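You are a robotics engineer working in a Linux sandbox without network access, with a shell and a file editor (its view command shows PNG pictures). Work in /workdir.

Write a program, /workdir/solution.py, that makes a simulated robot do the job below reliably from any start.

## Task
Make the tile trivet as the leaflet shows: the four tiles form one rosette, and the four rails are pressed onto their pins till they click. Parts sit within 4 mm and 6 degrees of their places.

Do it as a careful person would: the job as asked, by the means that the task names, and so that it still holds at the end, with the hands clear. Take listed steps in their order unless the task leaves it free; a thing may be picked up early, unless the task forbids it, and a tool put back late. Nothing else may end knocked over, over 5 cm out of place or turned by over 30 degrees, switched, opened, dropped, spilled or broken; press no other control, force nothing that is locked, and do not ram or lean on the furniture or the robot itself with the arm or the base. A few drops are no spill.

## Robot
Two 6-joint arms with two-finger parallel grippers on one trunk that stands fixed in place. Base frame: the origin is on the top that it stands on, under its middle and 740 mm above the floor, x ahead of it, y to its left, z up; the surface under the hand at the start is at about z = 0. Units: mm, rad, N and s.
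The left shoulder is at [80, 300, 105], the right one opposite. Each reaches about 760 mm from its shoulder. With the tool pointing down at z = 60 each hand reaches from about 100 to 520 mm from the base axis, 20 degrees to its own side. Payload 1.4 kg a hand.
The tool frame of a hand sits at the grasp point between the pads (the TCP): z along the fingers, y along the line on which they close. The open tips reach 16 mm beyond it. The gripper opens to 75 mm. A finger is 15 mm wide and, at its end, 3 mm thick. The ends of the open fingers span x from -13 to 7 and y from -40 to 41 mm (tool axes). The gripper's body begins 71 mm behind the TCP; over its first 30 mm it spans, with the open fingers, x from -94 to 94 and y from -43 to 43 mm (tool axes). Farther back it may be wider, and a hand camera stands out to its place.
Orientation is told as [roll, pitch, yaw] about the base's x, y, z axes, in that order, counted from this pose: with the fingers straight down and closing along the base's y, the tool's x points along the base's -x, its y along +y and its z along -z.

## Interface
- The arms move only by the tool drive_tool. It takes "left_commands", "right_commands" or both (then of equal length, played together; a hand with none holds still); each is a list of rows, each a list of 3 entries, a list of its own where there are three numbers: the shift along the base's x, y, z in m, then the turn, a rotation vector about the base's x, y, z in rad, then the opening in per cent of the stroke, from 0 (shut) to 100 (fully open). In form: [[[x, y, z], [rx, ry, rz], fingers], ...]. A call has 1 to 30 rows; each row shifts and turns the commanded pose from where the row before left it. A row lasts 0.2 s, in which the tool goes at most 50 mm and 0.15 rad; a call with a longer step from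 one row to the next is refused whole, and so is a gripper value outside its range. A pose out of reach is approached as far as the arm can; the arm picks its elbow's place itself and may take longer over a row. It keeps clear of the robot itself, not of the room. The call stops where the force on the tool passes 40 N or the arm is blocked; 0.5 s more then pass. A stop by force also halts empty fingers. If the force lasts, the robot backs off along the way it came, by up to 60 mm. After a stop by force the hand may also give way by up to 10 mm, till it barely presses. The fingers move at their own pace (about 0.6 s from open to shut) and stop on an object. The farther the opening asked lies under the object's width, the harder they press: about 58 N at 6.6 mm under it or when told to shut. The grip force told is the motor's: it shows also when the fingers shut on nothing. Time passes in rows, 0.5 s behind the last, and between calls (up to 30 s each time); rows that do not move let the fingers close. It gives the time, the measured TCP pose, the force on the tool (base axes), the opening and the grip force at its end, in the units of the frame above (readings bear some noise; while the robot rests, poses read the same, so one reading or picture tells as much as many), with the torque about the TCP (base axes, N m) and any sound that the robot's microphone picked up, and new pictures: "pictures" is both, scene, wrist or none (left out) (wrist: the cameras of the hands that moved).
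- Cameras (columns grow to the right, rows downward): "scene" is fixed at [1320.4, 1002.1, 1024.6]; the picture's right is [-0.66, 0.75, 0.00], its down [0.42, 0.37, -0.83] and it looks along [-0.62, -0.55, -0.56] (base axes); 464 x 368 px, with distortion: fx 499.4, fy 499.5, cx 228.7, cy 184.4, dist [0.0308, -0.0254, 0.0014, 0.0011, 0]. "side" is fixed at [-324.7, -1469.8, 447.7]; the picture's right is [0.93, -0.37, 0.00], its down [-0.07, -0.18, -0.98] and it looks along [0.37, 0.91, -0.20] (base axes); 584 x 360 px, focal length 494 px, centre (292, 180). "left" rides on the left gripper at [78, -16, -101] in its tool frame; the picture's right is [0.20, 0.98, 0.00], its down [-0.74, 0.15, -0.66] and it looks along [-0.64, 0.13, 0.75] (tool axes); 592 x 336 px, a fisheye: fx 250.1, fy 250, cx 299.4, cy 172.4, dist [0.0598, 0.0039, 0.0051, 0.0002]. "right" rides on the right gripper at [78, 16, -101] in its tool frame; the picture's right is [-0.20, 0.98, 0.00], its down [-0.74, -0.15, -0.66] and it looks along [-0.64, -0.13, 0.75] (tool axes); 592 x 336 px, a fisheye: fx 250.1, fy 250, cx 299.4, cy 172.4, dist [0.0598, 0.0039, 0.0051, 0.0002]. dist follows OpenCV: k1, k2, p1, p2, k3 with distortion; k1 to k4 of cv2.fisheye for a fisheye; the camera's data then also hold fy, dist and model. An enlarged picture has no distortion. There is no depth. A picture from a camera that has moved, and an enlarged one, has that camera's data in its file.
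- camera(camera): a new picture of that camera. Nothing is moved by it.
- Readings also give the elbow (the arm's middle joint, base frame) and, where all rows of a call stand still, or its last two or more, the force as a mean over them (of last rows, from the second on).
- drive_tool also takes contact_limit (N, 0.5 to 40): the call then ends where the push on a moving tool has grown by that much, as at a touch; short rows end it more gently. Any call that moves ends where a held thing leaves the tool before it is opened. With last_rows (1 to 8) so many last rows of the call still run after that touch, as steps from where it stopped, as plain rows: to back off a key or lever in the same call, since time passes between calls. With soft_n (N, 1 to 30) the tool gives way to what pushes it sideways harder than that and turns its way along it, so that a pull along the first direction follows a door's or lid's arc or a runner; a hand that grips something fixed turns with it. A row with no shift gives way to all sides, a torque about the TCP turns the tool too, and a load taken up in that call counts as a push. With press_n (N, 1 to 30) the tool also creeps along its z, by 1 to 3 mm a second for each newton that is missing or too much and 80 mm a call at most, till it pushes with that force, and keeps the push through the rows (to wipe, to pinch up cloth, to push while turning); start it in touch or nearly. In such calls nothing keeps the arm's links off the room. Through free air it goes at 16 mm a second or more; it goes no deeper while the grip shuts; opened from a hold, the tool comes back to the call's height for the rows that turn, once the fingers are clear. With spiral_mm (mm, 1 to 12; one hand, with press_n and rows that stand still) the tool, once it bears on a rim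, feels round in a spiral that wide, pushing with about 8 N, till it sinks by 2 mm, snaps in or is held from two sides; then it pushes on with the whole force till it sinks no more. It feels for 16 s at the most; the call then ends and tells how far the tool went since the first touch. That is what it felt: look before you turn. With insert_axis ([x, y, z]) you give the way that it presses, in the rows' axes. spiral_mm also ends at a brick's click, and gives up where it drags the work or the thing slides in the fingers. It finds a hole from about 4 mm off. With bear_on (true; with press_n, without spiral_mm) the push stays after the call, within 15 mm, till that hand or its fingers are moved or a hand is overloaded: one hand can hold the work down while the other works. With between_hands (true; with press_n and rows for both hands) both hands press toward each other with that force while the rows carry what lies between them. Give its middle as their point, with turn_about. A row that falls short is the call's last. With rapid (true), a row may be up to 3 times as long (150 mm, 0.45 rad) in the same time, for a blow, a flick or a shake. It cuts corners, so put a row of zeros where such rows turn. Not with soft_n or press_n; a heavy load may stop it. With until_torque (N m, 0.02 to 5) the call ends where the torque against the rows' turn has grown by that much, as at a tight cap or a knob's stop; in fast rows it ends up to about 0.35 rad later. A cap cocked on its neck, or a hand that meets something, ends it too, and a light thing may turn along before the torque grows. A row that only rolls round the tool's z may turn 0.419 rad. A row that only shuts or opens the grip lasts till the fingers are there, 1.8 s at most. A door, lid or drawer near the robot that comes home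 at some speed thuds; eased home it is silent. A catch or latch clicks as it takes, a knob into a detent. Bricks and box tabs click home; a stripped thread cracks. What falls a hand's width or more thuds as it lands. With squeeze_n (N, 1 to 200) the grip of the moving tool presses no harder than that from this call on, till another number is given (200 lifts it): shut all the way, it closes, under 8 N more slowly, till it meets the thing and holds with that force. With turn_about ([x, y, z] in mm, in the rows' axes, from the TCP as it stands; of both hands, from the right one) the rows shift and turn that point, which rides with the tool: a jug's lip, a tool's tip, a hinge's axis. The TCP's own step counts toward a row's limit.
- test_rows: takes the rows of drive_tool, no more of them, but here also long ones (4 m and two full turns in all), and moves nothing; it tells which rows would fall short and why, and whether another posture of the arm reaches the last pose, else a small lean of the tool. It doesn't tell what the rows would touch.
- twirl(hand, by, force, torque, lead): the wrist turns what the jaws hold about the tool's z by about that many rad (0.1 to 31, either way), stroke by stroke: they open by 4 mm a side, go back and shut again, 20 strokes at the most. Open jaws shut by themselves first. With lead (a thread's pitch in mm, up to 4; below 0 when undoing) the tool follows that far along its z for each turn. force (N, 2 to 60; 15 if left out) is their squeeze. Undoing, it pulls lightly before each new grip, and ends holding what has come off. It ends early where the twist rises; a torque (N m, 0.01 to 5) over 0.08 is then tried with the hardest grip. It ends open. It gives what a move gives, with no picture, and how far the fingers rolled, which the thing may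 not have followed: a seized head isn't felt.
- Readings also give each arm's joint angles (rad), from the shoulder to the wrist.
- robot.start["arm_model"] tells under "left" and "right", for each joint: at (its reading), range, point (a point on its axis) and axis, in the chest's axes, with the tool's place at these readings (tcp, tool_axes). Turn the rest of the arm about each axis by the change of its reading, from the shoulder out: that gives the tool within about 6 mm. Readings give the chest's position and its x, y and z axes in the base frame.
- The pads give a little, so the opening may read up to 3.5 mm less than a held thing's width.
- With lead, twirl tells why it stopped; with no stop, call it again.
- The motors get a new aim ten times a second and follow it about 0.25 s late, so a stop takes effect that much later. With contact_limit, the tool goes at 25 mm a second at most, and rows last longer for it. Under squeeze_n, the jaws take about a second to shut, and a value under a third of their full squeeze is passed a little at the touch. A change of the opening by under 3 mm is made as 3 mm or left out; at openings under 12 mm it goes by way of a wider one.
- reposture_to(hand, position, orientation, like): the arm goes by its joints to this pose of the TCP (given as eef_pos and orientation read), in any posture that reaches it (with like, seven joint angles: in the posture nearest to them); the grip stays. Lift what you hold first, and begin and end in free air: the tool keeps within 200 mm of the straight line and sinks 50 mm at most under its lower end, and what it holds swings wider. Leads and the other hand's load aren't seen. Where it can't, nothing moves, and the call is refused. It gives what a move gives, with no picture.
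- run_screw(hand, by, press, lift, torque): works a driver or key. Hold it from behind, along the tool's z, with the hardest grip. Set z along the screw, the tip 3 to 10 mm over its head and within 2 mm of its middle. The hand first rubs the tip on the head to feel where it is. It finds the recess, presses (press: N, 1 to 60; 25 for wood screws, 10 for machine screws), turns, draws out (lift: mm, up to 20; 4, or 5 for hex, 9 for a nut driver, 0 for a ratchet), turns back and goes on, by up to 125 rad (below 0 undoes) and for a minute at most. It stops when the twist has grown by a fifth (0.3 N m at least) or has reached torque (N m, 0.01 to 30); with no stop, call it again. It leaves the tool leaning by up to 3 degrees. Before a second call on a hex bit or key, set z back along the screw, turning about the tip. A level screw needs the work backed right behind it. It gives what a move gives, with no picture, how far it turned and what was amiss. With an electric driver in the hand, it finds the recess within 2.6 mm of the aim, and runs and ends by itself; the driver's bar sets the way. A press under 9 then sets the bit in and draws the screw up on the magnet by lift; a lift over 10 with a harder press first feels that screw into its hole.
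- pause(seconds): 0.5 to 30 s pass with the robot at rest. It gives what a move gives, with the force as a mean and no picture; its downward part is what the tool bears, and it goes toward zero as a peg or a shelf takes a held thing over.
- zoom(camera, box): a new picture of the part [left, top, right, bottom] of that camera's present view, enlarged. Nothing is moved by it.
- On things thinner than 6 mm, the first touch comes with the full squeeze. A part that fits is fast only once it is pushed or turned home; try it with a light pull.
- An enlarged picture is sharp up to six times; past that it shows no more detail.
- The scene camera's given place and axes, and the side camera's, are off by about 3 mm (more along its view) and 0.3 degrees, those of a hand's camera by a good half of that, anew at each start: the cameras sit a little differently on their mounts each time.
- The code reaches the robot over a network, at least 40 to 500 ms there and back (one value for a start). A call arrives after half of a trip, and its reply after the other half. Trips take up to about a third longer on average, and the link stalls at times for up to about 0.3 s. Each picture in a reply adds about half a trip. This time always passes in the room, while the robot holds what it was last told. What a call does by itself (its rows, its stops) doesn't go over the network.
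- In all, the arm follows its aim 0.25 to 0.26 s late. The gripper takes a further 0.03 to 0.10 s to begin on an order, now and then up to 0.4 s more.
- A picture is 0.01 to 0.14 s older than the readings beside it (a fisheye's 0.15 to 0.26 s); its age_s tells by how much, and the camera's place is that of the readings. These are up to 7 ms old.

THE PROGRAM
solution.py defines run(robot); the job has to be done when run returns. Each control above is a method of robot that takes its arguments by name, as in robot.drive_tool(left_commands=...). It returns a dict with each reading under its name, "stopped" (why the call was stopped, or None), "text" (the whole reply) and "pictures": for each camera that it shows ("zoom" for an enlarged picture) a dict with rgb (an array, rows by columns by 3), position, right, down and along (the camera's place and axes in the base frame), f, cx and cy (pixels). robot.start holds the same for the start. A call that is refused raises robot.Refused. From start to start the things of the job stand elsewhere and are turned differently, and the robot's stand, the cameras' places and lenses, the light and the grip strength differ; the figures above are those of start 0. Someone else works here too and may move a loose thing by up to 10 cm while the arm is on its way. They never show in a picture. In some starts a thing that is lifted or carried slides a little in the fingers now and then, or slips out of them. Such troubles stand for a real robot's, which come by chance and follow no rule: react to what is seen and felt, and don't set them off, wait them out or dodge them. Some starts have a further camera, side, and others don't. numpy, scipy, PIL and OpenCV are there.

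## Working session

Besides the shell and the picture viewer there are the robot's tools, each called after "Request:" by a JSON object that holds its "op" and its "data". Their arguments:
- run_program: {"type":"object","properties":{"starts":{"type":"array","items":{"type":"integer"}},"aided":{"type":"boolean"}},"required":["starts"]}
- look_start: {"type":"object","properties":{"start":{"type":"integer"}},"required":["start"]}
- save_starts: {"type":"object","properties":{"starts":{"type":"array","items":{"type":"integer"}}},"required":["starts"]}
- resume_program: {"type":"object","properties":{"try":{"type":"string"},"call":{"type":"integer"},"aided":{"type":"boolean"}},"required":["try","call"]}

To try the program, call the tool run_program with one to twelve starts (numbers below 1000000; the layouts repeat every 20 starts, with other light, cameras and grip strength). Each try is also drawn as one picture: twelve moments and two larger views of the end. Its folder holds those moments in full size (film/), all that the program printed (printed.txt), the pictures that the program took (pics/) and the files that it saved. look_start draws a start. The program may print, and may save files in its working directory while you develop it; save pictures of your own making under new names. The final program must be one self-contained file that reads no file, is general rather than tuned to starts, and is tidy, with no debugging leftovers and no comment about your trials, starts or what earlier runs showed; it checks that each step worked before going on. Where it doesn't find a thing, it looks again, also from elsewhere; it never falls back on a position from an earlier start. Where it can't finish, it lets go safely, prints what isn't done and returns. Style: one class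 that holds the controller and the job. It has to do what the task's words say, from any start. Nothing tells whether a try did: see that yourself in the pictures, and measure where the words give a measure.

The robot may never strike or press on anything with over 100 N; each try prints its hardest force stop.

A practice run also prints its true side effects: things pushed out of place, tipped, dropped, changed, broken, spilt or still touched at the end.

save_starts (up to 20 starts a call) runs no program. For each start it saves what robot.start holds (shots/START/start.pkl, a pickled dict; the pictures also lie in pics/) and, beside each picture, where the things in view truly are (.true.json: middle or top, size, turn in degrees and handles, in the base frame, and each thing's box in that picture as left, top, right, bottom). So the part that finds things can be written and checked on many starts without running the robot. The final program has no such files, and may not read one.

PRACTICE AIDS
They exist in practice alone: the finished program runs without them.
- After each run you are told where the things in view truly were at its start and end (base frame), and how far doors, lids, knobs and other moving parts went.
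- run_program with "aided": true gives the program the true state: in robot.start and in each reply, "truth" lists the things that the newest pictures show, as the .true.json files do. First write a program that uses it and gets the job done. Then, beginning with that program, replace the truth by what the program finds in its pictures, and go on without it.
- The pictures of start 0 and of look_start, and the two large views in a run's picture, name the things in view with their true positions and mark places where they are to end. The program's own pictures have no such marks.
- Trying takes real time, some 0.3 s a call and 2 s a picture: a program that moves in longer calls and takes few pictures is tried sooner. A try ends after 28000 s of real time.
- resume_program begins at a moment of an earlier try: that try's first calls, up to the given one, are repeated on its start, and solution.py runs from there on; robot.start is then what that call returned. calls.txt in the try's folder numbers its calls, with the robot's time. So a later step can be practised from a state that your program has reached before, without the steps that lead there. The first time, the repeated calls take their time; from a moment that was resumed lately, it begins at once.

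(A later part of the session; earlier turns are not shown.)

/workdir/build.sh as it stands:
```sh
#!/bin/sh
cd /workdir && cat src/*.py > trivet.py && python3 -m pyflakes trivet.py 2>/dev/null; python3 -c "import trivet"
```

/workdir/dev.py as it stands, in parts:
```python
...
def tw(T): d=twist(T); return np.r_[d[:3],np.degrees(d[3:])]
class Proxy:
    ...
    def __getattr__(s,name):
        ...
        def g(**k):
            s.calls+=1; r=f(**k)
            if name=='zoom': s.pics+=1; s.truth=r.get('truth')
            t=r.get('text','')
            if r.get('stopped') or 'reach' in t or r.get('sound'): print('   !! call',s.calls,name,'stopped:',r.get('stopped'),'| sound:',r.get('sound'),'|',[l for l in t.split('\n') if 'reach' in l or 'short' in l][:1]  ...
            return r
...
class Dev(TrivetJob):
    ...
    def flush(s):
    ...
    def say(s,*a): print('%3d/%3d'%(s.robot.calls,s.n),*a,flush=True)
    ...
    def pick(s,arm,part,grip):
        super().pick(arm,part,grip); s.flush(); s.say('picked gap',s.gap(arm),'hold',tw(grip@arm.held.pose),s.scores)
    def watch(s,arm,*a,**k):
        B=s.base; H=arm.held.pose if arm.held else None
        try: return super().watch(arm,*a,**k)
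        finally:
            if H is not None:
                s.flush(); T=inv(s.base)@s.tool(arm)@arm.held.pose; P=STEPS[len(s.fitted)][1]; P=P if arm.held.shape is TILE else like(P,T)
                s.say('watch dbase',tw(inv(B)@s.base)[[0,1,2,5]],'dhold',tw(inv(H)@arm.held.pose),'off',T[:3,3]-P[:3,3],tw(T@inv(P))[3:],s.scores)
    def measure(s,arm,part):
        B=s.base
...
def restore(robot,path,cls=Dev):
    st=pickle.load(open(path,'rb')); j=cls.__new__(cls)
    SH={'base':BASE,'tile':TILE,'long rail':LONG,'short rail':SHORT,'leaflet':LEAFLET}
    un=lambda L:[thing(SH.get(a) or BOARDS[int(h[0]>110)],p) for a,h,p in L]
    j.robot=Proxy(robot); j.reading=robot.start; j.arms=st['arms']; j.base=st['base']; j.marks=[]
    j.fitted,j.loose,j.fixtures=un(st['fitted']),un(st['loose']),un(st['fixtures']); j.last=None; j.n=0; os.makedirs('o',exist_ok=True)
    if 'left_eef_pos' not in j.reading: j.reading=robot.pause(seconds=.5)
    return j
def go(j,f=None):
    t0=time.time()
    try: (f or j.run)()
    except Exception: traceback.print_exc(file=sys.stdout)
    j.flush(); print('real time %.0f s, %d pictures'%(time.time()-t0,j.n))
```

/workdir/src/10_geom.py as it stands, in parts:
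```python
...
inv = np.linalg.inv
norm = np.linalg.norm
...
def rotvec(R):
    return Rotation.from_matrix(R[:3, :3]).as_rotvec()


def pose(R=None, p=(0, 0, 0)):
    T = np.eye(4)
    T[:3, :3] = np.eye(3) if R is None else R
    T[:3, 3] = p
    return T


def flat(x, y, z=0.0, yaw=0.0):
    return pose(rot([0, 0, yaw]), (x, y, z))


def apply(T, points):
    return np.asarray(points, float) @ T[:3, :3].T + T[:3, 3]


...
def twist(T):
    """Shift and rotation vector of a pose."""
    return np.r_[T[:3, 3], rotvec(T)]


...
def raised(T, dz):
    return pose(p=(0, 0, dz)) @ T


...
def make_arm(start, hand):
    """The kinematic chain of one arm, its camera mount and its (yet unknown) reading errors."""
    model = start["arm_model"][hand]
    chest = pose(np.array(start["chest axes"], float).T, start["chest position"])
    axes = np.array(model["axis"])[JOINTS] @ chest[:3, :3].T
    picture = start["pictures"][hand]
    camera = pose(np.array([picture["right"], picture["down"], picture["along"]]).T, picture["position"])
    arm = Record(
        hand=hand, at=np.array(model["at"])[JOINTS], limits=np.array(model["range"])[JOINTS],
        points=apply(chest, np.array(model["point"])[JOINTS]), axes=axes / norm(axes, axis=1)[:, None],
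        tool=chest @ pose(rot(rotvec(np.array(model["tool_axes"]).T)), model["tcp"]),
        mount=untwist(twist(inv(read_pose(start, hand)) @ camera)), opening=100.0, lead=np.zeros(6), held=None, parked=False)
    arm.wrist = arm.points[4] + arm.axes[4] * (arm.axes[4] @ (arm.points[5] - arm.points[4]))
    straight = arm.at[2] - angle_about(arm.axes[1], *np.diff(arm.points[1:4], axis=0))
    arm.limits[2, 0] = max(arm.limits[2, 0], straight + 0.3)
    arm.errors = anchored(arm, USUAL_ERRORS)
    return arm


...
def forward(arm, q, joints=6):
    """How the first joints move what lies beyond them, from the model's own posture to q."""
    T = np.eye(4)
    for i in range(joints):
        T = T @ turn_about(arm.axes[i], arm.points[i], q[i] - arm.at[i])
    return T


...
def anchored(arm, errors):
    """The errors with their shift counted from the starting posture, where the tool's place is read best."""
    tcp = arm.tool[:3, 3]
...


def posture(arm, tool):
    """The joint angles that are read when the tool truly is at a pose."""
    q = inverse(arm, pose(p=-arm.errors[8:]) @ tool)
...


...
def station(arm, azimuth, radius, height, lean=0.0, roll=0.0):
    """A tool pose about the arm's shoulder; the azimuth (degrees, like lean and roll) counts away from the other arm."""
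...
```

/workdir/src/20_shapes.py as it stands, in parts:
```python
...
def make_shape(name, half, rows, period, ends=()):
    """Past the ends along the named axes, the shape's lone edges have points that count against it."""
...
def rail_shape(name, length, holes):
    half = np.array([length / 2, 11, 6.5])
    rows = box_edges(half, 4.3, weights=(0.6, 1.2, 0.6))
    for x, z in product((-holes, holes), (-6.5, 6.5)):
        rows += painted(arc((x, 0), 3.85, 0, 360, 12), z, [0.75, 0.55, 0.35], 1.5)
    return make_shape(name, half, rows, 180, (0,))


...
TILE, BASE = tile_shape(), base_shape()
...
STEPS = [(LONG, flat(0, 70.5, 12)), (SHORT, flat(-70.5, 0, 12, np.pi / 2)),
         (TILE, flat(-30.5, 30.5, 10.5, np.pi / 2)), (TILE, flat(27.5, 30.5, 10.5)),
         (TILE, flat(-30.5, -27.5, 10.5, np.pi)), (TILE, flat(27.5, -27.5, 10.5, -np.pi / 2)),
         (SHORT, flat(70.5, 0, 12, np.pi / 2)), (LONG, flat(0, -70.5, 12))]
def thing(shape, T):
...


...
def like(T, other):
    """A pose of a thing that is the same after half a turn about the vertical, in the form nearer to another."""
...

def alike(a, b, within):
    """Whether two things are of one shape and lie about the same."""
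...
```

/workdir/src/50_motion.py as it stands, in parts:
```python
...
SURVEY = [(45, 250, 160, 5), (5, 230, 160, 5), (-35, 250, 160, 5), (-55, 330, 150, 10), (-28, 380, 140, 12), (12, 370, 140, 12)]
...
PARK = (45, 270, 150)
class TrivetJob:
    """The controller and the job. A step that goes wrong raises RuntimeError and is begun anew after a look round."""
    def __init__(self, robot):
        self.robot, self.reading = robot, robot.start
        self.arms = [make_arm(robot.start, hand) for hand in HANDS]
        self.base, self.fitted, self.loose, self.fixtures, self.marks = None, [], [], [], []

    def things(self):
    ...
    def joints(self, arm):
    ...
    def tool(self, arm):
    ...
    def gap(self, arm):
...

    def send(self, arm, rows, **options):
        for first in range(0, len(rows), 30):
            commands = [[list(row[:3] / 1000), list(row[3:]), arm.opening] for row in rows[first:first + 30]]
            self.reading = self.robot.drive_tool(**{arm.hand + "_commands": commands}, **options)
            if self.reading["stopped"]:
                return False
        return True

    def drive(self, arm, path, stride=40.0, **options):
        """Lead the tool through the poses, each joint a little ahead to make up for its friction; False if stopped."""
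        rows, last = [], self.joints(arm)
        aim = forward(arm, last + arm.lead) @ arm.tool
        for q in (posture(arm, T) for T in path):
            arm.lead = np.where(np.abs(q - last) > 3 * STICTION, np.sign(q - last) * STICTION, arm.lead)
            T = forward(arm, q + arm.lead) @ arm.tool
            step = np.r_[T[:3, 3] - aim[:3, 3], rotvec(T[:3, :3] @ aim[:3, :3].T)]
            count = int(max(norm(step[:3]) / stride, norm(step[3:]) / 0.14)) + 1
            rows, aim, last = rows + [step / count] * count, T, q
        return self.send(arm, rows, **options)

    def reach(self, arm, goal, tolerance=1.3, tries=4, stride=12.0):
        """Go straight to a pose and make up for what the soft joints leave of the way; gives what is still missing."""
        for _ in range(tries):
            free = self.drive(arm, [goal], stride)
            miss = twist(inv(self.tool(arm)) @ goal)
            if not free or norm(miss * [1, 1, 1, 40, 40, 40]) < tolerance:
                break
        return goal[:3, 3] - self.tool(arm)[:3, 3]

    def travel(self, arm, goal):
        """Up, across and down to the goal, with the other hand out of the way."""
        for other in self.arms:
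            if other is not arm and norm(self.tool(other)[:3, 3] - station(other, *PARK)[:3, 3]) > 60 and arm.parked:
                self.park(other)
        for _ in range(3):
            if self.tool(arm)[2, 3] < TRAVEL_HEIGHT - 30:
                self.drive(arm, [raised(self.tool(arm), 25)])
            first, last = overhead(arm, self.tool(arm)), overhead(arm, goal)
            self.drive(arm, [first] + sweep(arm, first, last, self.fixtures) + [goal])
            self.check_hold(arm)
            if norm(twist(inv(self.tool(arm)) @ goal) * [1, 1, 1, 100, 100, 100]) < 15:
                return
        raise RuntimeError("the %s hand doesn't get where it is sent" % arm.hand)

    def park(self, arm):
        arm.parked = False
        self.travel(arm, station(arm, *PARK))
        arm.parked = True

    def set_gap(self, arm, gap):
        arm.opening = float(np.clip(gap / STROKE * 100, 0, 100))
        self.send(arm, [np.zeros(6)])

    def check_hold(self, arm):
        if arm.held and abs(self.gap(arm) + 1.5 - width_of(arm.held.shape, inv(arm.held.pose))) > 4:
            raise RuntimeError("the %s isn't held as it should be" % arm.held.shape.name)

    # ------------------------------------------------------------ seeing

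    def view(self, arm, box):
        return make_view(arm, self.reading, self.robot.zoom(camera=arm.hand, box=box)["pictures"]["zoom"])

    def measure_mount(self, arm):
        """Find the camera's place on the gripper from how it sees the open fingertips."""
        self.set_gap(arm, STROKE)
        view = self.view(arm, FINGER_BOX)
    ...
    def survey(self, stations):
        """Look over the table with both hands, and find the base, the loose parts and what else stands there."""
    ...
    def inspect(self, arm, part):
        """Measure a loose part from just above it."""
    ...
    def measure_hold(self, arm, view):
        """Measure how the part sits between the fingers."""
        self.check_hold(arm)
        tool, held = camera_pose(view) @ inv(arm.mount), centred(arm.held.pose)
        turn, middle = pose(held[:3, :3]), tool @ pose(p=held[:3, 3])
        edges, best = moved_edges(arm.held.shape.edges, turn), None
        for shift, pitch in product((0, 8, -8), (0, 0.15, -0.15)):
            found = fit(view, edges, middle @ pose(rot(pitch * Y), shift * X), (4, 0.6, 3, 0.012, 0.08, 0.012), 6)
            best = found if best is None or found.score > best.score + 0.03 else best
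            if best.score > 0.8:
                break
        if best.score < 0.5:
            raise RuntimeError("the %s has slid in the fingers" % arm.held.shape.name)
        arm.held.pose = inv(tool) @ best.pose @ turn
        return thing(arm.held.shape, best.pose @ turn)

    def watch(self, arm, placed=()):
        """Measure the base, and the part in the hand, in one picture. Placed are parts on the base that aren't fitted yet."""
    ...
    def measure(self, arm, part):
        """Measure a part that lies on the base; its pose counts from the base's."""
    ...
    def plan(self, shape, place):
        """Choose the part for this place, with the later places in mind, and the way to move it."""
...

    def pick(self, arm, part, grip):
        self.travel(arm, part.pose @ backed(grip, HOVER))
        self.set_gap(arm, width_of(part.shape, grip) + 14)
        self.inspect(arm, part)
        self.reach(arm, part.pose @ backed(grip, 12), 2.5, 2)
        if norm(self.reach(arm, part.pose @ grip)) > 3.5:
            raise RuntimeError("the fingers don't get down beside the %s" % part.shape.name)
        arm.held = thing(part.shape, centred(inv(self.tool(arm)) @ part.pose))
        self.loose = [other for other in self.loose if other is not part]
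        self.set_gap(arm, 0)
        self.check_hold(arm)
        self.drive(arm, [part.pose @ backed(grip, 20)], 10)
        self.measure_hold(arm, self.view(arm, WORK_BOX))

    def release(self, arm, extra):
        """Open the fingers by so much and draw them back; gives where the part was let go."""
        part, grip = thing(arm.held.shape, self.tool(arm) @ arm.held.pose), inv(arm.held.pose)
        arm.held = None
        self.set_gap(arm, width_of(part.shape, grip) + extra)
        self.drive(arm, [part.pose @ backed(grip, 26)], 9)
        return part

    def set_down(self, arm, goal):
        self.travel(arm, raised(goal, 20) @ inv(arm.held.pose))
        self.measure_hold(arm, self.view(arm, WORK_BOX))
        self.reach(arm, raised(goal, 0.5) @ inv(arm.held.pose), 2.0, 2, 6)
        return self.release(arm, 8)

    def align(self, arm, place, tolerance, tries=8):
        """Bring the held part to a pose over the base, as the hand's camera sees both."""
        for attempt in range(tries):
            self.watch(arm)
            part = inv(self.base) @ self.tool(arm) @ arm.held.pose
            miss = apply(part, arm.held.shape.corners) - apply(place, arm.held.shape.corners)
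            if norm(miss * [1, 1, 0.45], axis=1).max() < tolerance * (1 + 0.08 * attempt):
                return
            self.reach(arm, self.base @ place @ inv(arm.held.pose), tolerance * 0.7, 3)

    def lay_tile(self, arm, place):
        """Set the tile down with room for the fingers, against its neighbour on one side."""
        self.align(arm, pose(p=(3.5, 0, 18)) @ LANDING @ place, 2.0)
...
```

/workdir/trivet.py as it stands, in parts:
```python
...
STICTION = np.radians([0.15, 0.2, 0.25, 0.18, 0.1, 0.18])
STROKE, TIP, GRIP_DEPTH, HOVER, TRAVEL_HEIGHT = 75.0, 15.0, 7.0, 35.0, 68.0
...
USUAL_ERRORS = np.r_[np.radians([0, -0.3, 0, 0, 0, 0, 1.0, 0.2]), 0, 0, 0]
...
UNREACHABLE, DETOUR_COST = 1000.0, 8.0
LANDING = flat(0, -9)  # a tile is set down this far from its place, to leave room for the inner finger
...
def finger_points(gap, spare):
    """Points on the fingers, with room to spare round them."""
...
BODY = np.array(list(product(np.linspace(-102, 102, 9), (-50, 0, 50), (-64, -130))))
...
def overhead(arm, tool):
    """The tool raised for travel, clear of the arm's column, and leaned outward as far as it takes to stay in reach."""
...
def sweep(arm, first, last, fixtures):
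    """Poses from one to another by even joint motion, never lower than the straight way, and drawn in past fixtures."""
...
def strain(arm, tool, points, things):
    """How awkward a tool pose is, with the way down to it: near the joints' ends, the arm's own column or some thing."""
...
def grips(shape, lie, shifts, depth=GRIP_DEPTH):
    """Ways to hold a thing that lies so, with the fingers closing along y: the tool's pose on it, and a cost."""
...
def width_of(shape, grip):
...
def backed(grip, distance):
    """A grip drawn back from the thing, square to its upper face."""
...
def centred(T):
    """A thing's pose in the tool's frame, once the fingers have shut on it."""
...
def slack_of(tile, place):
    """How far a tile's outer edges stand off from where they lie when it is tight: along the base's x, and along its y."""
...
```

```bash
cd /workdir
python3 - <<'E'
p='/workdir/src/50_motion.py'; s=open(p).read()
a=s.index('    def send('); b=s.index('    def park(')
s=s[:a]+'''    def send(self, arm, rows, **options):
        for first in range(0, len(rows), 30):
            commands = [[list(row[:3] / 1000), list(row[3:]), arm.opening] for row in rows[first:first + 30]]
            self.reading = self.robot.drive_tool(**{arm.hand + "_commands": commands}, **options)
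            self.clicks += "snap" in self.reading["text"]
            if self.reading["stopped"]:
                break
        if arm.held and abs(self.gap(arm) + 1.5 - width_of(arm.held.shape, inv(arm.held.pose))) > 4:
            part, arm.held = arm.held, None
            raise RuntimeError("the %s isn't between the fingers as it should be" % part.shape.name)
        return not self.reading["stopped"]

    def drive(self, arm, path, stride=40.0):
        """Lead the tool through the poses; False if something stopped it.

        Joints that go far are sent a little ahead against their friction. A small lag behind the last goal is mostly
        chance, so only a part of it is made up."""
        last = self.joints(arm)
        rows, aim = [], forward(arm, last + arm.lead + 0.4 * np.clip(arm.goal - last, -2 * STICTION, 2 * STICTION)) @ arm.tool
        for arm.goal in (posture(arm, T) for T in path):
            arm.lead = np.where(np.abs(arm.goal - last) > 6 * STICTION, np.sign(arm.goal - last) * STICTION, arm.lead)
            T = forward(arm, arm.goal + arm.lead) @ arm.tool
            step = np.r_[T[:3, 3] - aim[:3, 3], rotvec(T[:3, :3] @ aim[:3, :3].T)]
            count = int(max(norm(step[:3]) / stride, norm(step[3:]) / 0.14)) + 1
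            rows, aim, last = rows + [step / count] * count, T, arm.goal
        return self.send(arm, rows)

    def miss(self, arm, goal, lever=40):
        """How far the tool is off a pose, with its turn counted at the end of a lever."""
        return norm(twist(inv(self.tool(arm)) @ goal) * [1, 1, 1, lever, lever, lever])

    def reach(self, arm, goal, tolerance=1.5, tries=3, stride=12.0):
        """Go straight to a pose and make up for what the soft joints leave of the way; gives what is still missing."""
        for _ in range(tries):
            if not self.drive(arm, [goal], stride) or self.miss(arm, goal) < tolerance:
                break
        return self.miss(arm, goal)

    def travel(self, arm, goal):
        """Up, across and down to the goal, with the other hand out of the way."""
        for other in self.arms:
            if other is not arm and not other.parked and arm.parked:
                self.park(other)
        arm.parked = False
        for _ in range(3):
            if self.tool(arm)[2, 3] < TRAVEL_HEIGHT - 32:
                self.reach(arm, raised(self.tool(arm), 25), 8)
            first, last = overhead(arm, self.tool(arm)), overhead(arm, goal)
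            self.drive(arm, [first] + sweep(arm, first, last, self.fixtures) + [goal])
            if self.miss(arm, goal, 100) < 15:
                return
        raise RuntimeError("the %s hand doesn't get where it is sent" % arm.hand)

'''+s[b:]
s=s.replace('''        arm.parked = False
        self.travel(arm, station(arm, *PARK))''','''        self.travel(arm, station(arm, *PARK))''')
a=s.index('    def check_hold('); b=s.index('    # ------------------------------------------------------------ seeing')
s=s[:a]+s[b:]
s=s.replace("        self.check_hold(arm)\n        tool, held","        tool, held")
s=s.replace("self.marks = None, [], [], [], []","self.marks = None, [], [], [], []\n        self.clicks = 0")
a=s.index('    def pick(')
s=s[:a]+'''    def pick(self, arm, part, grip):
        self.travel(arm, part.pose @ backed(grip, HOVER))
        self.set_gap(arm, width_of(part.shape, grip) + 14)
        for _ in range(3):
            self.inspect(arm, part)
            if self.miss(arm, part.pose @ backed(grip, HOVER)) < 9:
                break
            self.reach(arm, part.pose @ backed(grip, HOVER), 4)
        self.reach(arm, part.pose @ backed(grip, 12), 2.5, 2)
        if self.reach(arm, part.pose @ grip, 1.5, 4, 5) > 4:
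            raise RuntimeError("the fingers don't get down beside the %s" % part.shape.name)
        arm.held, arm.origin = thing(part.shape, centred(inv(self.tool(arm)) @ part.pose)), part.pose
        self.loose = [other for other in self.loose if other is not part]
        self.set_gap(arm, 0)
        self.drive(arm, [part.pose @ backed(grip, 20)], 10)

    def release(self, arm, extra):
        """Open the fingers by so much and draw them back; gives where the part was let go."""
        part, grip = thing(arm.held.shape, self.tool(arm) @ arm.held.pose), inv(arm.held.pose)
        arm.held = None
        self.set_gap(arm, width_of(part.shape, grip) + extra)
        self.reach(arm, part.pose @ backed(grip, 26), 7, 3, 9)
        return part

    def set_down(self, arm, goal):
        self.travel(arm, raised(goal, 20) @ inv(arm.held.pose))
        self.reach(arm, goal @ inv(arm.held.pose), 2.0, 2, 6)
        return self.release(arm, 8)

    def held_pose(self, arm):
        """Where the held part is, counted from the base."""
        return inv(self.base) @ self.tool(arm) @ arm.held.pose

    def bring(self, arm, place, tolerance=1.5, tries=1, stride=3.0):
        """Move the held part to a pose counted from the base."""
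        return self.reach(arm, self.base @ place @ inv(arm.held.pose), tolerance, tries, stride)

    def align(self, arm, place, tolerance, tries=8):
        """Bring the held part over a pose on the base, as the hand's camera sees both, and to about that height."""
        corners = arm.held.shape.corners * 0.8
        for attempt in range(tries):
            self.watch(arm)
            miss = apply(self.held_pose(arm), corners) - apply(place, corners)
            if norm(miss[:, :2], axis=1).max() < tolerance * (1 + 0.08 * attempt) and np.abs(miss[:, 2]).max() < 3:
                return
            if np.abs(miss[:, :2]).max() > 20:
                self.travel(arm, self.base @ raised(place, 14) @ inv(arm.held.pose))
            else:
                self.bring(arm, place, tolerance, 2, 5.0)

    def lay_tile(self, arm, place):
        """Set the tile down with room for the fingers, and slide it against its neighbour on one side."""
        self.align(arm, pose(p=(3.5, 0, 19)) @ LANDING @ place, 2.0)
        self.bring(arm, pose(p=(3, 0, 2.5)) @ LANDING @ place, 2.0, 2, 4.0)
        self.watch(arm)
        if self.held_pose(arm)[2, 3] > place[2, 3] + 6:
            raise RuntimeError("the tile doesn't get down to the plate")
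        self.bring(arm, pose(p=(-1, 0, 0.5)) @ LANDING @ place, 1.2, 2)
        return self.release(arm, 4)

    def hang_rail(self, arm, place):
        """Lower the rail onto its pins."""
        holes = [(x, 0, 0) for x in np.array([-1, 1]) * arm.held.shape.holes]
        for _ in range(6):
            self.align(arm, raised(place, 14), 0.9)
            for height in (10, 4.5):
                self.bring(arm, raised(place, height), stride=2.0)
            self.bring(arm, pose(p=(0, 0, place[2, 3] + 4 - self.held_pose(arm)[2, 3])) @ self.held_pose(arm))
            self.watch(arm)
            miss = apply(self.held_pose(arm), holes) - apply(place, holes)
            if miss[:, 2].max() < 8.3 and np.abs(miss[:, :2]).max() < 2:
                return self.release(arm, 5)
            self.bring(arm, raised(self.held_pose(arm), 10), 3, 3)
        raise RuntimeError("the %s doesn't go onto its pins" % arm.held.shape.name)

    def hover(self, arm, spot, height):
        """Bring shut fingertips over a spot on the base, flat across its y; gives the arm and its pose on the spot."""
        points, things = np.vstack([finger_points(0, 0.5), BODY]), self.fixtures + self.loose
        options = [(cost + strain(other, self.base @ spot @ grip, points, things) + 4 * (other is not arm)
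                    + self.miss(other, self.base @ spot @ grip, 100) / 300, other, grip)
                   for other in self.arms for grip, cost in grips(Record(half=np.zeros(3)), np.eye(4), [0], 0)]
        cost, arm, grip = min(options, key=lambda option: option[0])
        if cost >= UNREACHABLE:
            raise RuntimeError("the base is out of reach")
        goal = self.base @ raised(spot, height) @ grip
        if self.miss(arm, goal, 100) < 70:
            self.drive(arm, [goal], 20)
        else:
            self.travel(arm, goal)
        if arm.opening:
            self.set_gap(arm, 0)
        return arm, grip

    def press_rail(self, arm, rail, place):
        """Press the rail home with the fingertips, in the middle and if need be by each pin."""
        before = self.clicks
        for along in np.array([0, 0.8, -0.8]) * rail.shape.holes:
            spot = place @ flat(along, 0, rail.shape.half[2])
            start = self.tool(arm)
            arm, grip = self.hover(arm, spot, 20)
            if self.miss(arm, start) > 60:
                self.watch(arm, [rail])
            self.reach(arm, self.base @ raised(spot, 3) @ grip, 2.5, 2, 6)
            for force in (18, 30, 30):
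                if self.clicks == before:
                    self.send(arm, [np.zeros(6)] * 7, press_n=force, insert_axis=[0, 0, -1])
            self.reach(arm, self.base @ raised(spot, 24) @ grip, 6, 4)
            if self.clicks > before:
                return
        raise RuntimeError("the %s doesn't click" % rail.shape.name)

    def push_tile(self, arm, tile, place):
        """Push the tile into the corner, along and across in turn, till it sits tight."""
        for attempt in range(6):
            slack = slack_of(tile, place)
            if attempt and slack.max() < 1.1 + 0.1 * attempt:
                return
            axis = int(slack[1] > min(slack[0], 1.1))
            aside = tile.pose[0, 3] - place[0, 3] if axis else -13 * np.sign(place[1, 3])
            end = flat(*place[:3, 3], 0 if axis else np.pi / 2) @ flat(aside, -TILE.half[1] - 3.7, -1)
            arm, grip = self.hover(arm, end @ flat(0, -slack[axis] - 4), 24)
            self.measure(arm, tile)
            start = end @ flat(0, -slack_of(tile, place)[axis] - 4)
            if self.miss(arm, self.base @ raised(start, 24) @ grip) > 20:
                continue
            self.reach(arm, self.base @ raised(start, 11) @ grip, 2.0, 2)
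            self.reach(arm, self.base @ start @ grip, 2.0, 2, 5)
            self.reach(arm, self.base @ end @ flat(0, 1.5) @ grip, 1.5, 3, 4)
            self.drive(arm, [self.base @ end @ flat(0, -3, height) @ grip for height in (0, 26)], 12)
            tile.pose[axis, 3] = place[axis, 3]
            self.measure(arm, tile)
        raise RuntimeError("the tile doesn't go into its place")

    # ------------------------------------------------------------ the steps

    def fetch(self, shape, place):
        """Put a part roughly in its place; gives the arm that did it and the part."""
        for _ in range(3):
            move = self.plan(shape, place)
            arm = move.arm
            self.pick(arm, move.part, move.grip)
            if hasattr(move, "rest"):
                self.set_down(arm, move.goal)
                self.loose.append(thing(shape, move.rest))
                continue
            place = place if shape is TILE else like(place, inv(self.base) @ move.goal)
            self.travel(arm, self.base @ raised(LANDING @ place if shape is TILE else place, 27) @ inv(arm.held.pose))
            part = self.lay_tile(arm, place) if shape is TILE else self.hang_rail(arm, place)
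            return arm, thing(shape, inv(self.base) @ part.pose)
        raise RuntimeError("the %s can't be brought to its place" % shape.name)

    def fit_part(self, shape, place):
        for part in self.loose:
            lying = thing(part.shape, inv(self.base) @ part.pose)
            if alike(lying, thing(shape, pose(p=(3, -5, 0)) @ place if shape is TILE else place), 11 if shape is TILE else 6):
                arm, self.loose = self.arms[0], [other for other in self.loose if other is not part]
                break
        else:
            arm, lying = self.fetch(shape, place)
        if shape is TILE:
            self.push_tile(arm, lying, place)
        else:
            self.press_rail(arm, lying, place)
        self.fitted.append(lying if shape is TILE else thing(shape, place))

    def let_go(self):
        """Put back what a hand holds, and take both hands away."""
        for arm in self.arms:
            if arm.held:
                self.set_down(arm, raised(arm.origin, 1))
            elif self.gap(arm) > 3 and not arm.opening:
                self.set_gap(arm, self.gap(arm) + 8)
        for arm in self.arms:
            if not arm.parked:
                self.park(arm)

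    def run(self):
        for arm in self.arms:
            self.park(arm)
            self.measure_mount(arm)
        setbacks, lost = 0, True
        while len(self.fitted) < len(STEPS) and setbacks < 12:
            try:
                if lost:
                    self.let_go()
                    self.survey(SURVEY)
                    lost = False
                self.fit_part(*STEPS[len(self.fitted)])
            except RuntimeError as trouble:
                print("Looking again:", trouble)
                setbacks, lost = setbacks + 1, True
        self.let_go()


def run(robot):
    TrivetJob(robot).run()
'''
open(p,'w').write(s)
p='/workdir/src/10_geom.py'; s=open(p).read()
s=s.replace("held=None, parked=False)","held=None, parked=True)")
s=s.replace("    arm.errors = anchored(arm, USUAL_ERRORS)\n","    arm.errors, arm.goal = anchored(arm, USUAL_ERRORS), arm.at\n")
open(p,'w').write(s)
p='/workdir/src/20_shapes.py'; s=open(p).read()
s=s.replace("    return make_shape(name, half, rows, 180, (0,))","    return Record(holes=holes, **vars(make_shape(name, half, rows, 180, (0,))))")
open(p,'w').write(s)
p='/workdir/dev.py'; s=open(p).read()
s=s.replace("s.say('picked gap',s.gap(arm),'hold',tw(grip@arm.held.pose),s.scores)","s.say('picked gap',s.gap(arm),'hold',tw(grip@arm.held.pose))")
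s=s.replace("or r.get('sound')","or r.get('heard')").replace("r.get('sound')","r.get('heard')")
s=s.replace("j.marks=[]","j.marks=[]; j.clicks=0")
s=s.replace("'off',T[:3,3]-P[:3,3],tw(T@inv(P))[3:],s.scores)\ndef restore","'off',T[:3,3]-P[:3,3],tw(T@inv(P))[3:],'slack',slack_of(part,P) if part.shape is TILE else '',s.scores)\ndef restore")
s=s.replace("    j.flush(); print('real time","    j.flush(); sys.stdout.flush(); print('real time")
# keep the reply short: the log goes to a file
s=s.replace("def go(j,f=None):\n    t0=time.time()\n","def go(j,f=None):\n    t0=time.time(); out=sys.stdout; sys.stdout=open('log.txt','w',buffering=1)\n")
s=s.replace("sys.stdout.flush(); print('real time %.0f s, %d pictures'%(time.time()-t0,j.n))","sys.stdout.close(); sys.stdout=out\n    print(''.join(l[:130] for l in open('log.txt') if l.startswith(('Looking','Not','Trace','The')) or 'Error' in l),'real time %.0f s, %d pictures, fitted %d'%(time.time()-t0,j.n,len(j.fitted)))")
open(p,'w').write(s)
E
./build.sh
cat > solution.py <<'E'
import sys; sys.path.insert(0,'/workdir')
from dev import *
def run(robot): go(Dev(robot))
E
```

```text
(no output)
```

Request:
{"op": "run_program", "data": {"starts": [26,21], "aided": true}}

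```text
start 26: the program ran to its end; ended at 606 s after 404 calls; force stops 0; side effects: none; picture: runs/017_start26/film.png
truly, at the start (base frame, mm): trivet base middle [269.0, -46.0, 11.0], turned 70.0 degrees; patterned tile middle [207.0, 284.0, 10.0], turned 154.0 degrees; patterned tile middle [204.0, 173.0, 11.0], turned -125.0 degrees; patterned tile middle [464.0, 223.0, 11.0], turned 5.0 degrees; patterned tile middle [321.0, 154.0, 15.0], turned -82.0 degrees; long rail middle [423.0, -351.0, 17.0], turned 88.0 degrees; short rail middle [299.0, -229.0, 17.0], turned -10.0 degrees; long rail middle [209.0, -285.0, 17.0], turned -88.0 degrees; short rail middle [284.0, -421.0, 17.0], turned -155.0 degrees; rail board middle [335.0, -323.0, 5.0], turned -90.0 degrees; tile board middle [335.0, 189.0, 5.0], turned -94.0 degrees; jar carrier middle [575.0, -413.0, 16.0], turned -90.0 degrees; trivet leaflet middle [585.0, -89.0, 133.0], turned -88.0 degrees
truly, at the end (base frame, mm): trivet base middle [269.0, -46.0, 11.0], turned 70.0 degrees; patterned tile middle [308.0, -28.0, 16.0], turned -20.0 degrees; patterned tile middle [254.0, -8.0, 16.0], turned 70.0 degrees; patterned tile middle [288.0, -83.0, 16.0], turned -110.0 degrees; patterned tile middle [234.0, -63.0, 16.0], turned 160.0 degrees; long rail middle [203.0, -22.0, 18.0], turned 70.0 degrees; short rail middle [293.0, 20.0, 18.0], turned 70.0 degrees; long rail middle [335.0, -70.0, 18.0], turned -110.0 degrees; short rail middle [245.0, -112.0, 18.0], turned -110.0 degrees; rail board middle [335.0, -323.0, 5.0], turned -90.0 degrees; tile board middle [335.0, 189.0, 5.0], turned -94.0 degrees; jar carrier middle [575.0, -413.0, 16.0], turned -90.0 degrees
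Looking again: the tile isn't where it was
Looking again: the base isn't where it was
 real time 712 s, 96 pictures, fitted 8

start 21: the program ran to its end; ended at 396 s after 272 calls; force stops 0; side effects: none; picture: runs/017_start21/film.png
truly, at the start (base frame, mm): trivet base middle [296.0, 56.0, 11.0], turned -164.0 degrees; patterned tile middle [274.0, 390.0, 15.0], turned -124.0 degrees; patterned tile middle [239.0, 296.0, 15.0], turned -155.0 degrees; patterned tile middle [463.0, 416.0, 15.0], turned 18.0 degrees; patterned tile middle [407.0, 256.0, 15.0], turned -49.0 degrees; long rail middle [439.0, -137.0, 17.0], turned 94.0 degrees; short rail middle [297.0, -191.0, 17.0], turned 4.0 degrees; long rail middle [348.0, -218.0, 17.0], turned -81.0 degrees; short rail middle [219.0, -257.0, 17.0], turned 126.0 degrees; tile board middle [350.0, 355.0, 5.0], turned -106.0 degrees; rail board middle [326.0, -189.0, 5.0], turned -86.0 degrees; jar carrier middle [575.0, -263.0, 16.0], turned -90.0 degrees; trivet leaflet middle [590.0, 78.0, 133.0], turned -90.0 degrees; stave board middle [215.0, 367.0, -252.0], turned -90.0 degrees
truly, at the end (base frame, mm): trivet base middle [296.0, 56.0, 11.0], turned -164.0 degrees; patterned tile middle [276.0, 18.0, 16.0], turned -164.0 degrees; patterned tile middle [260.0, 75.0, 16.0], turned 106.0 degrees; patterned tile middle [317.0, 91.0, 16.0], turned 16.0 degrees; patterned tile middle [333.0, 35.0, 16.0], turned -74.0 degrees; long rail middle [276.0, 124.0, 18.0], turned 16.0 degrees; short rail middle [228.0, 36.0, 18.0], turned 16.0 degrees; long rail middle [315.0, -12.0, 18.0], turned -164.0 degrees; short rail middle [363.0, 75.0, 18.0], turned 16.0 degrees; tile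 board middle [350.0, 355.0, 5.0], turned -106.0 degrees; rail board middle [326.0, -189.0, 5.0], turned -86.0 degrees; jar carrier middle [575.0, -263.0, 16.0], turned -90.0 degrees; stave board middle [215.0, 367.0, -252.0], turned -90.0 degrees
 real time 451 s, 59 pictures, fitted 8
```

```bash
cd /workdir && cut -c1-200 runs/017_start26/log.txt | sed -e 's/  */ /g' | head -120
```

```text
 34/ 14 survey base [268.72 -46.92] -110.3 loose [('t', [465, 223, 9]), ('t', [321, 155, 14]), ('t', [208, 285, 10]), ('t', [204, 174, 11]), ('l', [423, -351, 14]), ('l', [209, -286, 16]), ('s', [298,
 34/ 14 PLAN step 0 long rail [ 208.97 -285.88 16.14] right cost 0.4 lean 0 
 37/ 15 inspect [ 0.48 -0.34 0.19 -0. 0.25 0.04] 0.82/1.00
 42/ 15 picked gap 20.9 hold [ 0.32 0. 0.16 0. -0.04 0. ]
 44/ 16 watch dbase [0.04 0.1 0.87 0.1 ] dhold [-0.51 -0.3 0.02 -0.47 -0.2 0.01] off [-0.06 0.41 26.32] [ 0.91 0.78 -0.01] 0.89/0.68 0.81/0.49
 47/ 17 watch dbase [ 0.08 -0.08 0.15 -0.19] dhold [ 0.02 -0.02 -0.05 0.02 -0.03 0.02] off [-0.83 -0.11 14.48] [ 0.29 -0.13 0.07] 0.87/0.68 0.83/0.48
 51/ 18 watch dbase [ 0.3 0.61 -0.47 0.02] dhold [-0.02 0.02 0.01 -0.05 -0.03 0.03] off [-0.28 -0.5 5.67] [-0.02 -0.05 0.02] 0.90/0.68 0.81/0.46
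 !! call 58 drive_tool stopped: None | sound: snap | 
 60/ 18 PLAN step 1 short rail [ 297.98 -230.15 16.85] right cost 0.0 lean 0 
 63/ 19 inspect [-0.72 -1.04 0.78 0. 0.76 -0.07] 0.78/1.00
 67/ 19 picked gap 20.9 hold [-0.84 0. -0.02 0. -0.03 -0. ]
 69/ 20 watch dbase [-0.65 -1.66 0.55 0.25] dhold [ 2.07 -0.04 -0.25 -0.09 -0.52 -0.26] off [-0.19 -1.61 26.91] [-0.33 -0.37 -0.6 ] 0.91/0.79 0.90/0.53
 72/ 21 watch dbase [ 0.5 1.62 0.24 -0.38] dhold [ 0.05 -0.03 -0.14 -0.05 -0.04 0.09] off [-0.06 -1.93 10.02] [-0.36 -0.56 0.67] 0.91/0.79 0.91/0.46
 75/ 22 watch dbase [ 0.04 -0.43 -0.02 -0.07] dhold [-0.19 0.06 0.38 0.01 0.4 -0.09] off [ 0.85 0.13 11.21] [ 0.42 -0.47 0.15] 0.80/0.79 0.90/0.46
 77/ 23 watch dbase [ 0.01 -0.56 -0.77 0.07] dhold [ 0.11 -0.04 -0.23 0.02 -0.24 0.04] off [ 0.16 0.48 14.8 ] [ 0.19 0.3 -0.04] 0.87/0.79 0.91/0.44
 81/ 24 watch dbase [-0.16 -0.05 -0.04 0.14] dhold [ 0.78 -0.25 -1.21 0.02 -1.16 0.33] off [0.08 0.01 3.36] [-0.97 0.38 0.26] 0.84/0.79 0.89/0.43
 !! call 88 drive_tool stopped: None | sound: snap | 
 91/ 24 PLAN step 2 tile [207.59 285.2 9.74] left cost 0.5 lean 0 
 96/ 25 inspect [-0. 0. -0. 0. -0. -0.] 0.17/1.00
Looking again: the tile isn't where it was
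124/ 37 survey base [268.9 -46.57] -110.3 loose [('t', [321, 155, 14]), ('t', [465, 223, 10]), ('t', [205, 174, 11]), ('t', [159, 259, 7]), ('l', [423, -351, 14]), ('s', [284, -421, 16])] fixtures 3
124/ 37 PLAN step 2 tile [159.36 258.71 6.76] left cost 13.4 lean 24 via [149.9 80. 5. ]
127/ 38 inspect [ 2.07 -0.78 -0.56 -0.36 -0.44 -0.16] 0.87/1.00
132/ 38 picked gap 57.4 hold [ 0.02 -0. -1.55 -0. 0.37 -0. ]
 !! call 133 drive_tool stopped: None | sound: None | ["left hand out of reach, approached as far as the arm can: row 20 (row 20: the arm would meet the robot's body; short by 4.0 mm and 0.017 rad)"
 !! call 135 drive_tool stopped: None | sound: None | ["left hand out of reach, approached as far as the arm can: row 1 (row 1: the arm would meet the robot's body; short by 5.0 mm and 0.0 rad)"]
 !! call 136 drive_tool stopped: None | sound: None | ["left hand out of reach, approached as far as the arm can: row 1 (row 1: the arm would meet the robot's body; short by 6.0 mm and 0.0 rad)"]
138/ 38 PLAN step 2 tile [149.9 80. 5. ] left cost 0.0 lean 0 
141/ 39 inspect [-1.99 -1.33 0.83 0.23 0.34 1.6 ] 0.98/1.00
145/ 39 picked gap 57.0 hold [-0. 0.3 -1.11 -0.12 0. -0. ]
147/ 40 watch dbase [-1.56 -0.63 0.86 0.24] dhold [ 0.09 0.27 1.38 0.13 -0. -0.02] off [ 1.37 -8.85 26.87] [-0.39 -0.03 -0.1 ] 0.98/1.00 0.84/0.73
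149/ 41 watch dbase [ 0.84 -0.97 -0.07 -0.11] dhold [-0.02 0.07 0.1 0.06 0.01 0. ] off [ 1.48 -8.64 18.42] [-0.41 0.07 -0.1 ] 0.98/1.00 0.81/0.72
152/ 42 watch dbase [ 0.91 -0.79 0.75 -0.13] dhold [-0. -0. 0. 0.01 -0. -0. ] off [ 1.47 -7.99 -0.59] [-0.18 0.24 -0.1 ] 0.98/1.00 0.82/0.70
159/ 43 measure dbase [-0.43 0.38 0.61 -0.05] off [ 1. -8.43 -1.6 ] [-0.12 0.14 -0.01] slack [1.02 8.44] 0.86/0.72 0.97/0.96
167/ 44 measure dbase [-0.81 -0.14 0.48 0.2 ] off [ 1.34 0.5 -1.87] [-0.16 0.19 -0.01] slack [ 1.36 -0.48] 0.83/0.68 0.98/0.91
169/ 45 measure dbase [ 0.07 1.06 -1.92 0.07] off [-0.47 1.2 -1.87] [-0.03 0.06 0.04] slack [-0.44 -1.17] 0.84/0.87 0.98/0.90
176/ 46 measure dbase [ 0.56 -1.76 0.69 -0.21] off [-0.77 1.31 -2.13] [0.05 0.07 0.02] slack [-0.75 -1.29] 0.84/0.87 0.98/0.79
176/ 46 PLAN step 3 tile [465.06 222.85 9.62] left cost 0.5 lean 8 
179/ 47 inspect [-0.12 -0.1 -1.25 -0.28 0.56 0.09] 0.98/1.00
184/ 47 picked gap 57.0 hold [ 0.3 0. 0.94 -0. -0.3 -0. ]
186/ 48 watch dbase [ 0.7 1.08 -0.16 0.17] dhold [-0.61 0.1 0.2 -0.02 0.12 0.01] off [ 0.2 -8.76 24.69] [-1.92 0.79 0.13] 0.96/0.97 0.70/0.60
188/ 49 watch dbase [-0.15 -0.05 0.4 -0.1 ] dhold [-0.04 -0.01 0.05 -0.01 0. 0. ] off [ 1.97 -8.86 18.33] [-0.21 -0.23 0.1 ] 0.97/0.97 0.68/0.54
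191/ 50 watch dbase [ 0. 0. -0. -0.] dhold [ 0.01 0. -0.01 -0. -0.03 -0. ] off [ 2.54 -8.13 4.22] [ 0.29 -0.32 0.17] 0.98/0.97 0.60/0.52 0.60/0.52
Looking again: the base isn't where it was
225/ 62 survey base [268.61 -46.57] -110.4 loose [('t', [321, 155, 15]), ('t', [465, 223, 10]), ('t', [205, 174, 11]), ('l', [422, -351, 15]), ('s', [283, -421, 16])] fixtures 3
225/ 62 PLAN step 3 tile [465.33 222.53 9.68] left cost 0.5 lean 8 
228/ 63 inspect [-0.78 -0.54 -1.16 -0.13 0.58 -0. ] 0.98/1.00
233/ 63 picked gap 57.0 hold [-0.06 0. 0.23 -0. -0.13 0. ]
235/ 64 watch dbase [ 0.66 -2.4 1.77 -0.13] dhold [-0.87 0.08 -0.53 -0.05 0.17 0.1 ] off [-2.99 -9.05 19.05] [-1.46 1.03 0.05] 0.95/0.99 0.65/0.62
237/ 65 watch dbase [ 0.53 -0.19 0.54 0.14] dhold [-0.01 -0.01 0.01 -0.02 -0.01 -0. ] off [ 3.66 -8.75 17.56] [-0.56 -0.01 -0.54] 0.97/0.99 0.65/0.51
239/ 66 watch dbase [-0.66 0.34 -0.5 0.07] dhold [ 0. 0. 0.02 0.01 -0.03 0. ] off [ 3.86 -9.14 4.39] [ 0.19 -0.2 -0.15] 0.98/0.99 0.60/0.51
246/ 67 measure dbase [-0.63 0.03 0.07 -0.18] off [ 1.72 -10.43 -1.69] [-0.11 0.09 0.07] slack [ 1.77 10.48] 0.75/0.91 0.98/0.90
254/ 68 measure dbase [-1.27 -0.12 -0.37 0.13] off [ 1.46 -0.28 -1.84] [-0.11 0. 0.09] slack [1.5 0.34] 0.72/0.84 0.98/0.90
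256/ 69 measure dbase [0.65 0.68 0.62 0.16] off [-0.53 0.43 -2.14] [ 0.03 0.33 -0.04] slack [-0.48 -0.41] 0.79/0.67 0.98/0.88
265/ 70 measure dbase [ 0.41 -0.26 -0.24 -0.09] off [-0.87 0.54 -2.19] [ 0.1 0.39 -0.27] slack [-0.7 -0.4] 0.81/0.69 0.98/0.88
265/ 70 PLAN step 4 tile [204.68 174.12 11.45] left cost 0.0 lean 0 
268/ 71 inspect [-0.85 -0.46 -0.7 0.2 -0.91 -0.52] 0.97/1.00
272/ 71 picked gap 57.0 hold [-0.14 -0. -0.76 0. -0.1 0. ]
275/ 72 watch dbase [ 0.04 -0.3 0.23 -0.15] dhold [-0.2 -0.38 0.74 0.19 0.29 0.34] off [ 1.45 -8.24 28.3 ] [-1.01 -0.46 0.58] 0.98/0.99 0.76/0.65
277/ 73 watch dbase [-0.38 0.02 -0.2 -0.08] dhold [ 0.02 0. 0.03 0.02 -0. 0. ] off [ 4. -8.58 18.89] [-0.64 -0.22 0.01] 0.98/0.99 0.75/0.65
279/ 74 watch dbase [-0.03 -0.09 0.13 0.15] dhold [ 0.03 0.01 0.04 -0.02 -0.04 -0.01] off [ 2.34 -9.04 3.55] [-0.04 0.02 -0.16] 0.97/0.99 0.76/0.63
286/ 75 measure dbase [-0.26 -0.17 0.94 -0.1 ] off [ 0.86 -9.7 -1.76] [-0.07 0.56 -0.18] slack [1. 9.8] 0.75/0.83 0.98/0.93
294/ 76 measure dbase [-1.47 0.08 0.27 0.13] off [ 1.17 0.44 -1.91] [ 0.08 0.49 -0.06] slack [ 1.24 -0.4 ] 0.76/0.79 0.97/0.91
296/ 77 measure dbase [ 0.71 1.27 -2.01 0.3 ] off [-0.49 0.57 -1.8 ] [-0.06 -0.13 -0.11] slack [-0.42 -0.51] 0.82/0.69 0.97/1.00
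303/ 78 measure dbase [ 0.59 -1.09 0.9 -0.22] off [-0.74 0.45 -1.77] [-0.11 -0.33 -0.02] slack [-0.7 -0.43] 0.79/0.69 0.97/1.00
303/ 78 PLAN step 5 tile [321.05 154.88 14.56] left cost 0.0 lean 0 
306/ 79 inspect [-1.32 0.09 -0.32 0.35 -0.13 0.18] 0.97/1.00
311/ 79 picked gap 57.0 hold [ 0. 0.51 -1.22 0.07 0. -0. ]
313/ 80 watch dbase [ 0.71 -0.24 0.02 -0.32] dhold [-0.39 -0.18 1.8 0.11 0.01 -0.11] off [-0.33 -9.93 28.4 ] [-0.38 0.76 -0.21] 0.98/0.97 0.66/0.67
316/ 81 watch dbase [ 0.04 -0.48 0.27 -0.02] dhold [ 0.01 -0.05 0.07 -0.03 0. -0. ] off [ 2.89 -7.93 17.07] [ 0.02 0.32 -0.25] 0.98/0.97 0.61/0.61
319/ 82 watch dbase [ 0.97 0.14 -0.24 -0.23] dhold [ 0. -0.04 0.06 -0.05 0.01 0.01] off [ 2.14 -8.58 2.4 ] [-0.26 -0.14 -0. ] 0.98/0.96 0.63/0.56
326/ 83 measure dbase [-1.29 -0.25 1.4 0.57] off [ 0.28 -10.35 -2.73] [ 0.19 -0.44 -0.33] slack [ 0.48 10.53] 0.69/0.67 0.97/0.94
333/ 84 measure dbase [-0.49 -0.12 -0.44 -0.09] off [ 0.78 0.88 -2.69] [ 0.52 -0.43 -0.08] slack [ 0.86 -0.79] 0.68/0.69 0.98/0.88
333/ 84 PLAN step 6 short rail [ 283.37 -420.82 16.25] right cost 0.0 lean 0 
338/ 85 inspect [-1.3 -1.64 0.17 0. -0.6 0.26] 0.86/1.00
345/ 85 picked gap 20.9 hold [ 0.16 -0. 0.6 -0. 0.16 0. ]
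347/ 86 watch dbase [-0.47 3.78 -2.13 -0.02] dhold [-0.64 0.11 0.27 -0.12 -0.04 -0.1 ] off [-0.44 -2.28 31.28] [ 0.6 1.74 -0.05] 0.89/0.79 0.81/0.68
350/ 87 watch dbase [ 0.05 1.47 0.26 -0.24] dhold [ 0.02 -0.02 -0.02 0.01 -0.03 -0. ] off [-1.01 -1.28 13.46] [0. 0.27 0.17] 0.91/0.79 0.80/0.60
353/ 88 watch dbase [ 0.59 -0.81 0.25 0.08] dhold [-0.08 0.04 -0.12 0.06 0.2 0. ] off [-0.08 0.05 12.89] [ 0.44 -0.2 0.2 ] 0.88/0.79 0.80/0.60
357/ 89 watch dbase [-0.67 0.49 -0.13 -0.03] dhold [-0.08 0.1 -0.2 0.22 0.13 0.16] off [0.3 0.49 4.14] [ 0.29 -0.23 0.3 ] 0.90/0.79 0.79/0.59
 !! call 364 drive_tool stopped: None | sound: snap | 
367/ 89 PLAN step 7 long rail [ 422.18 -351.29 14.51] right cost 0.0 lean 0 
370/ 90 inspect [-0.65 -1.58 0.55 0. 0.29 -0.06] 0.88/1.00
374/ 90 picked gap 20.9 hold [-0.63 0. 1.16 -0. 0.06 -0. ]
376/ 91 watch dbase [ 0.37 -2.49 -0.5 0.31] dhold [ 1.56 -0.14 -0.16 0.1 0.23 0.04] off [-5.33 4.05 31.07] [ 0.4 0.07 -0.2 ] 0.89/0.68 0.76/0.68
379/ 92 watch dbase [-0.15 0.45 0.4 -0.3 ] dhold [ 0.03 0.04 0.1 0.12 0.03 -0.08] off [ 2.07 -0.79 11.21] [-0.07 -0.58 -0.05] 0.89/0.68 0.73/0.61
382/ 93 watch dbase [ 0.27 -0.03 0.7 0.08] dhold [-0.04 0.01 0.09 0.05 0.09 -0.01] off [-1. -0.4 13.01] [-0.07 0.15 -0.06] 0.85/0.68 0.71/0.62
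385/ 94 watch dbase [ 0.23 0.47 -0.5 -0.07] dhold [-0.07 0.05 0.11 -0.01 0.08 -0. ] off [ 0.86 -0.82 14.3 ] [-0.14 -0.44 -0.07] 0.85/0.68 0.73/0.63
388/ 95 watch dbase [-0.65 0.21 -0.05 -0.05] dhold [ 0.05 -0.02 -0.04 -0. -0.08 0.01] off [ 0.45 -0.7 14.32] [-0.04 0.16 -0.05] 0.85/0.68 0.73/0.62
392/ 96 watch dbase [ 0.55 -0.12 0.6 -0.15] dhold [ 0.01 -0.08 -0.1 -0.14 -0.05 0.04] off [0.01 0.51 3.61] [0.21 0.97 0.43] 0.78/0.68 0.71/0.57
 !! call 399 drive_tool stopped: None | sound: snap | 
```

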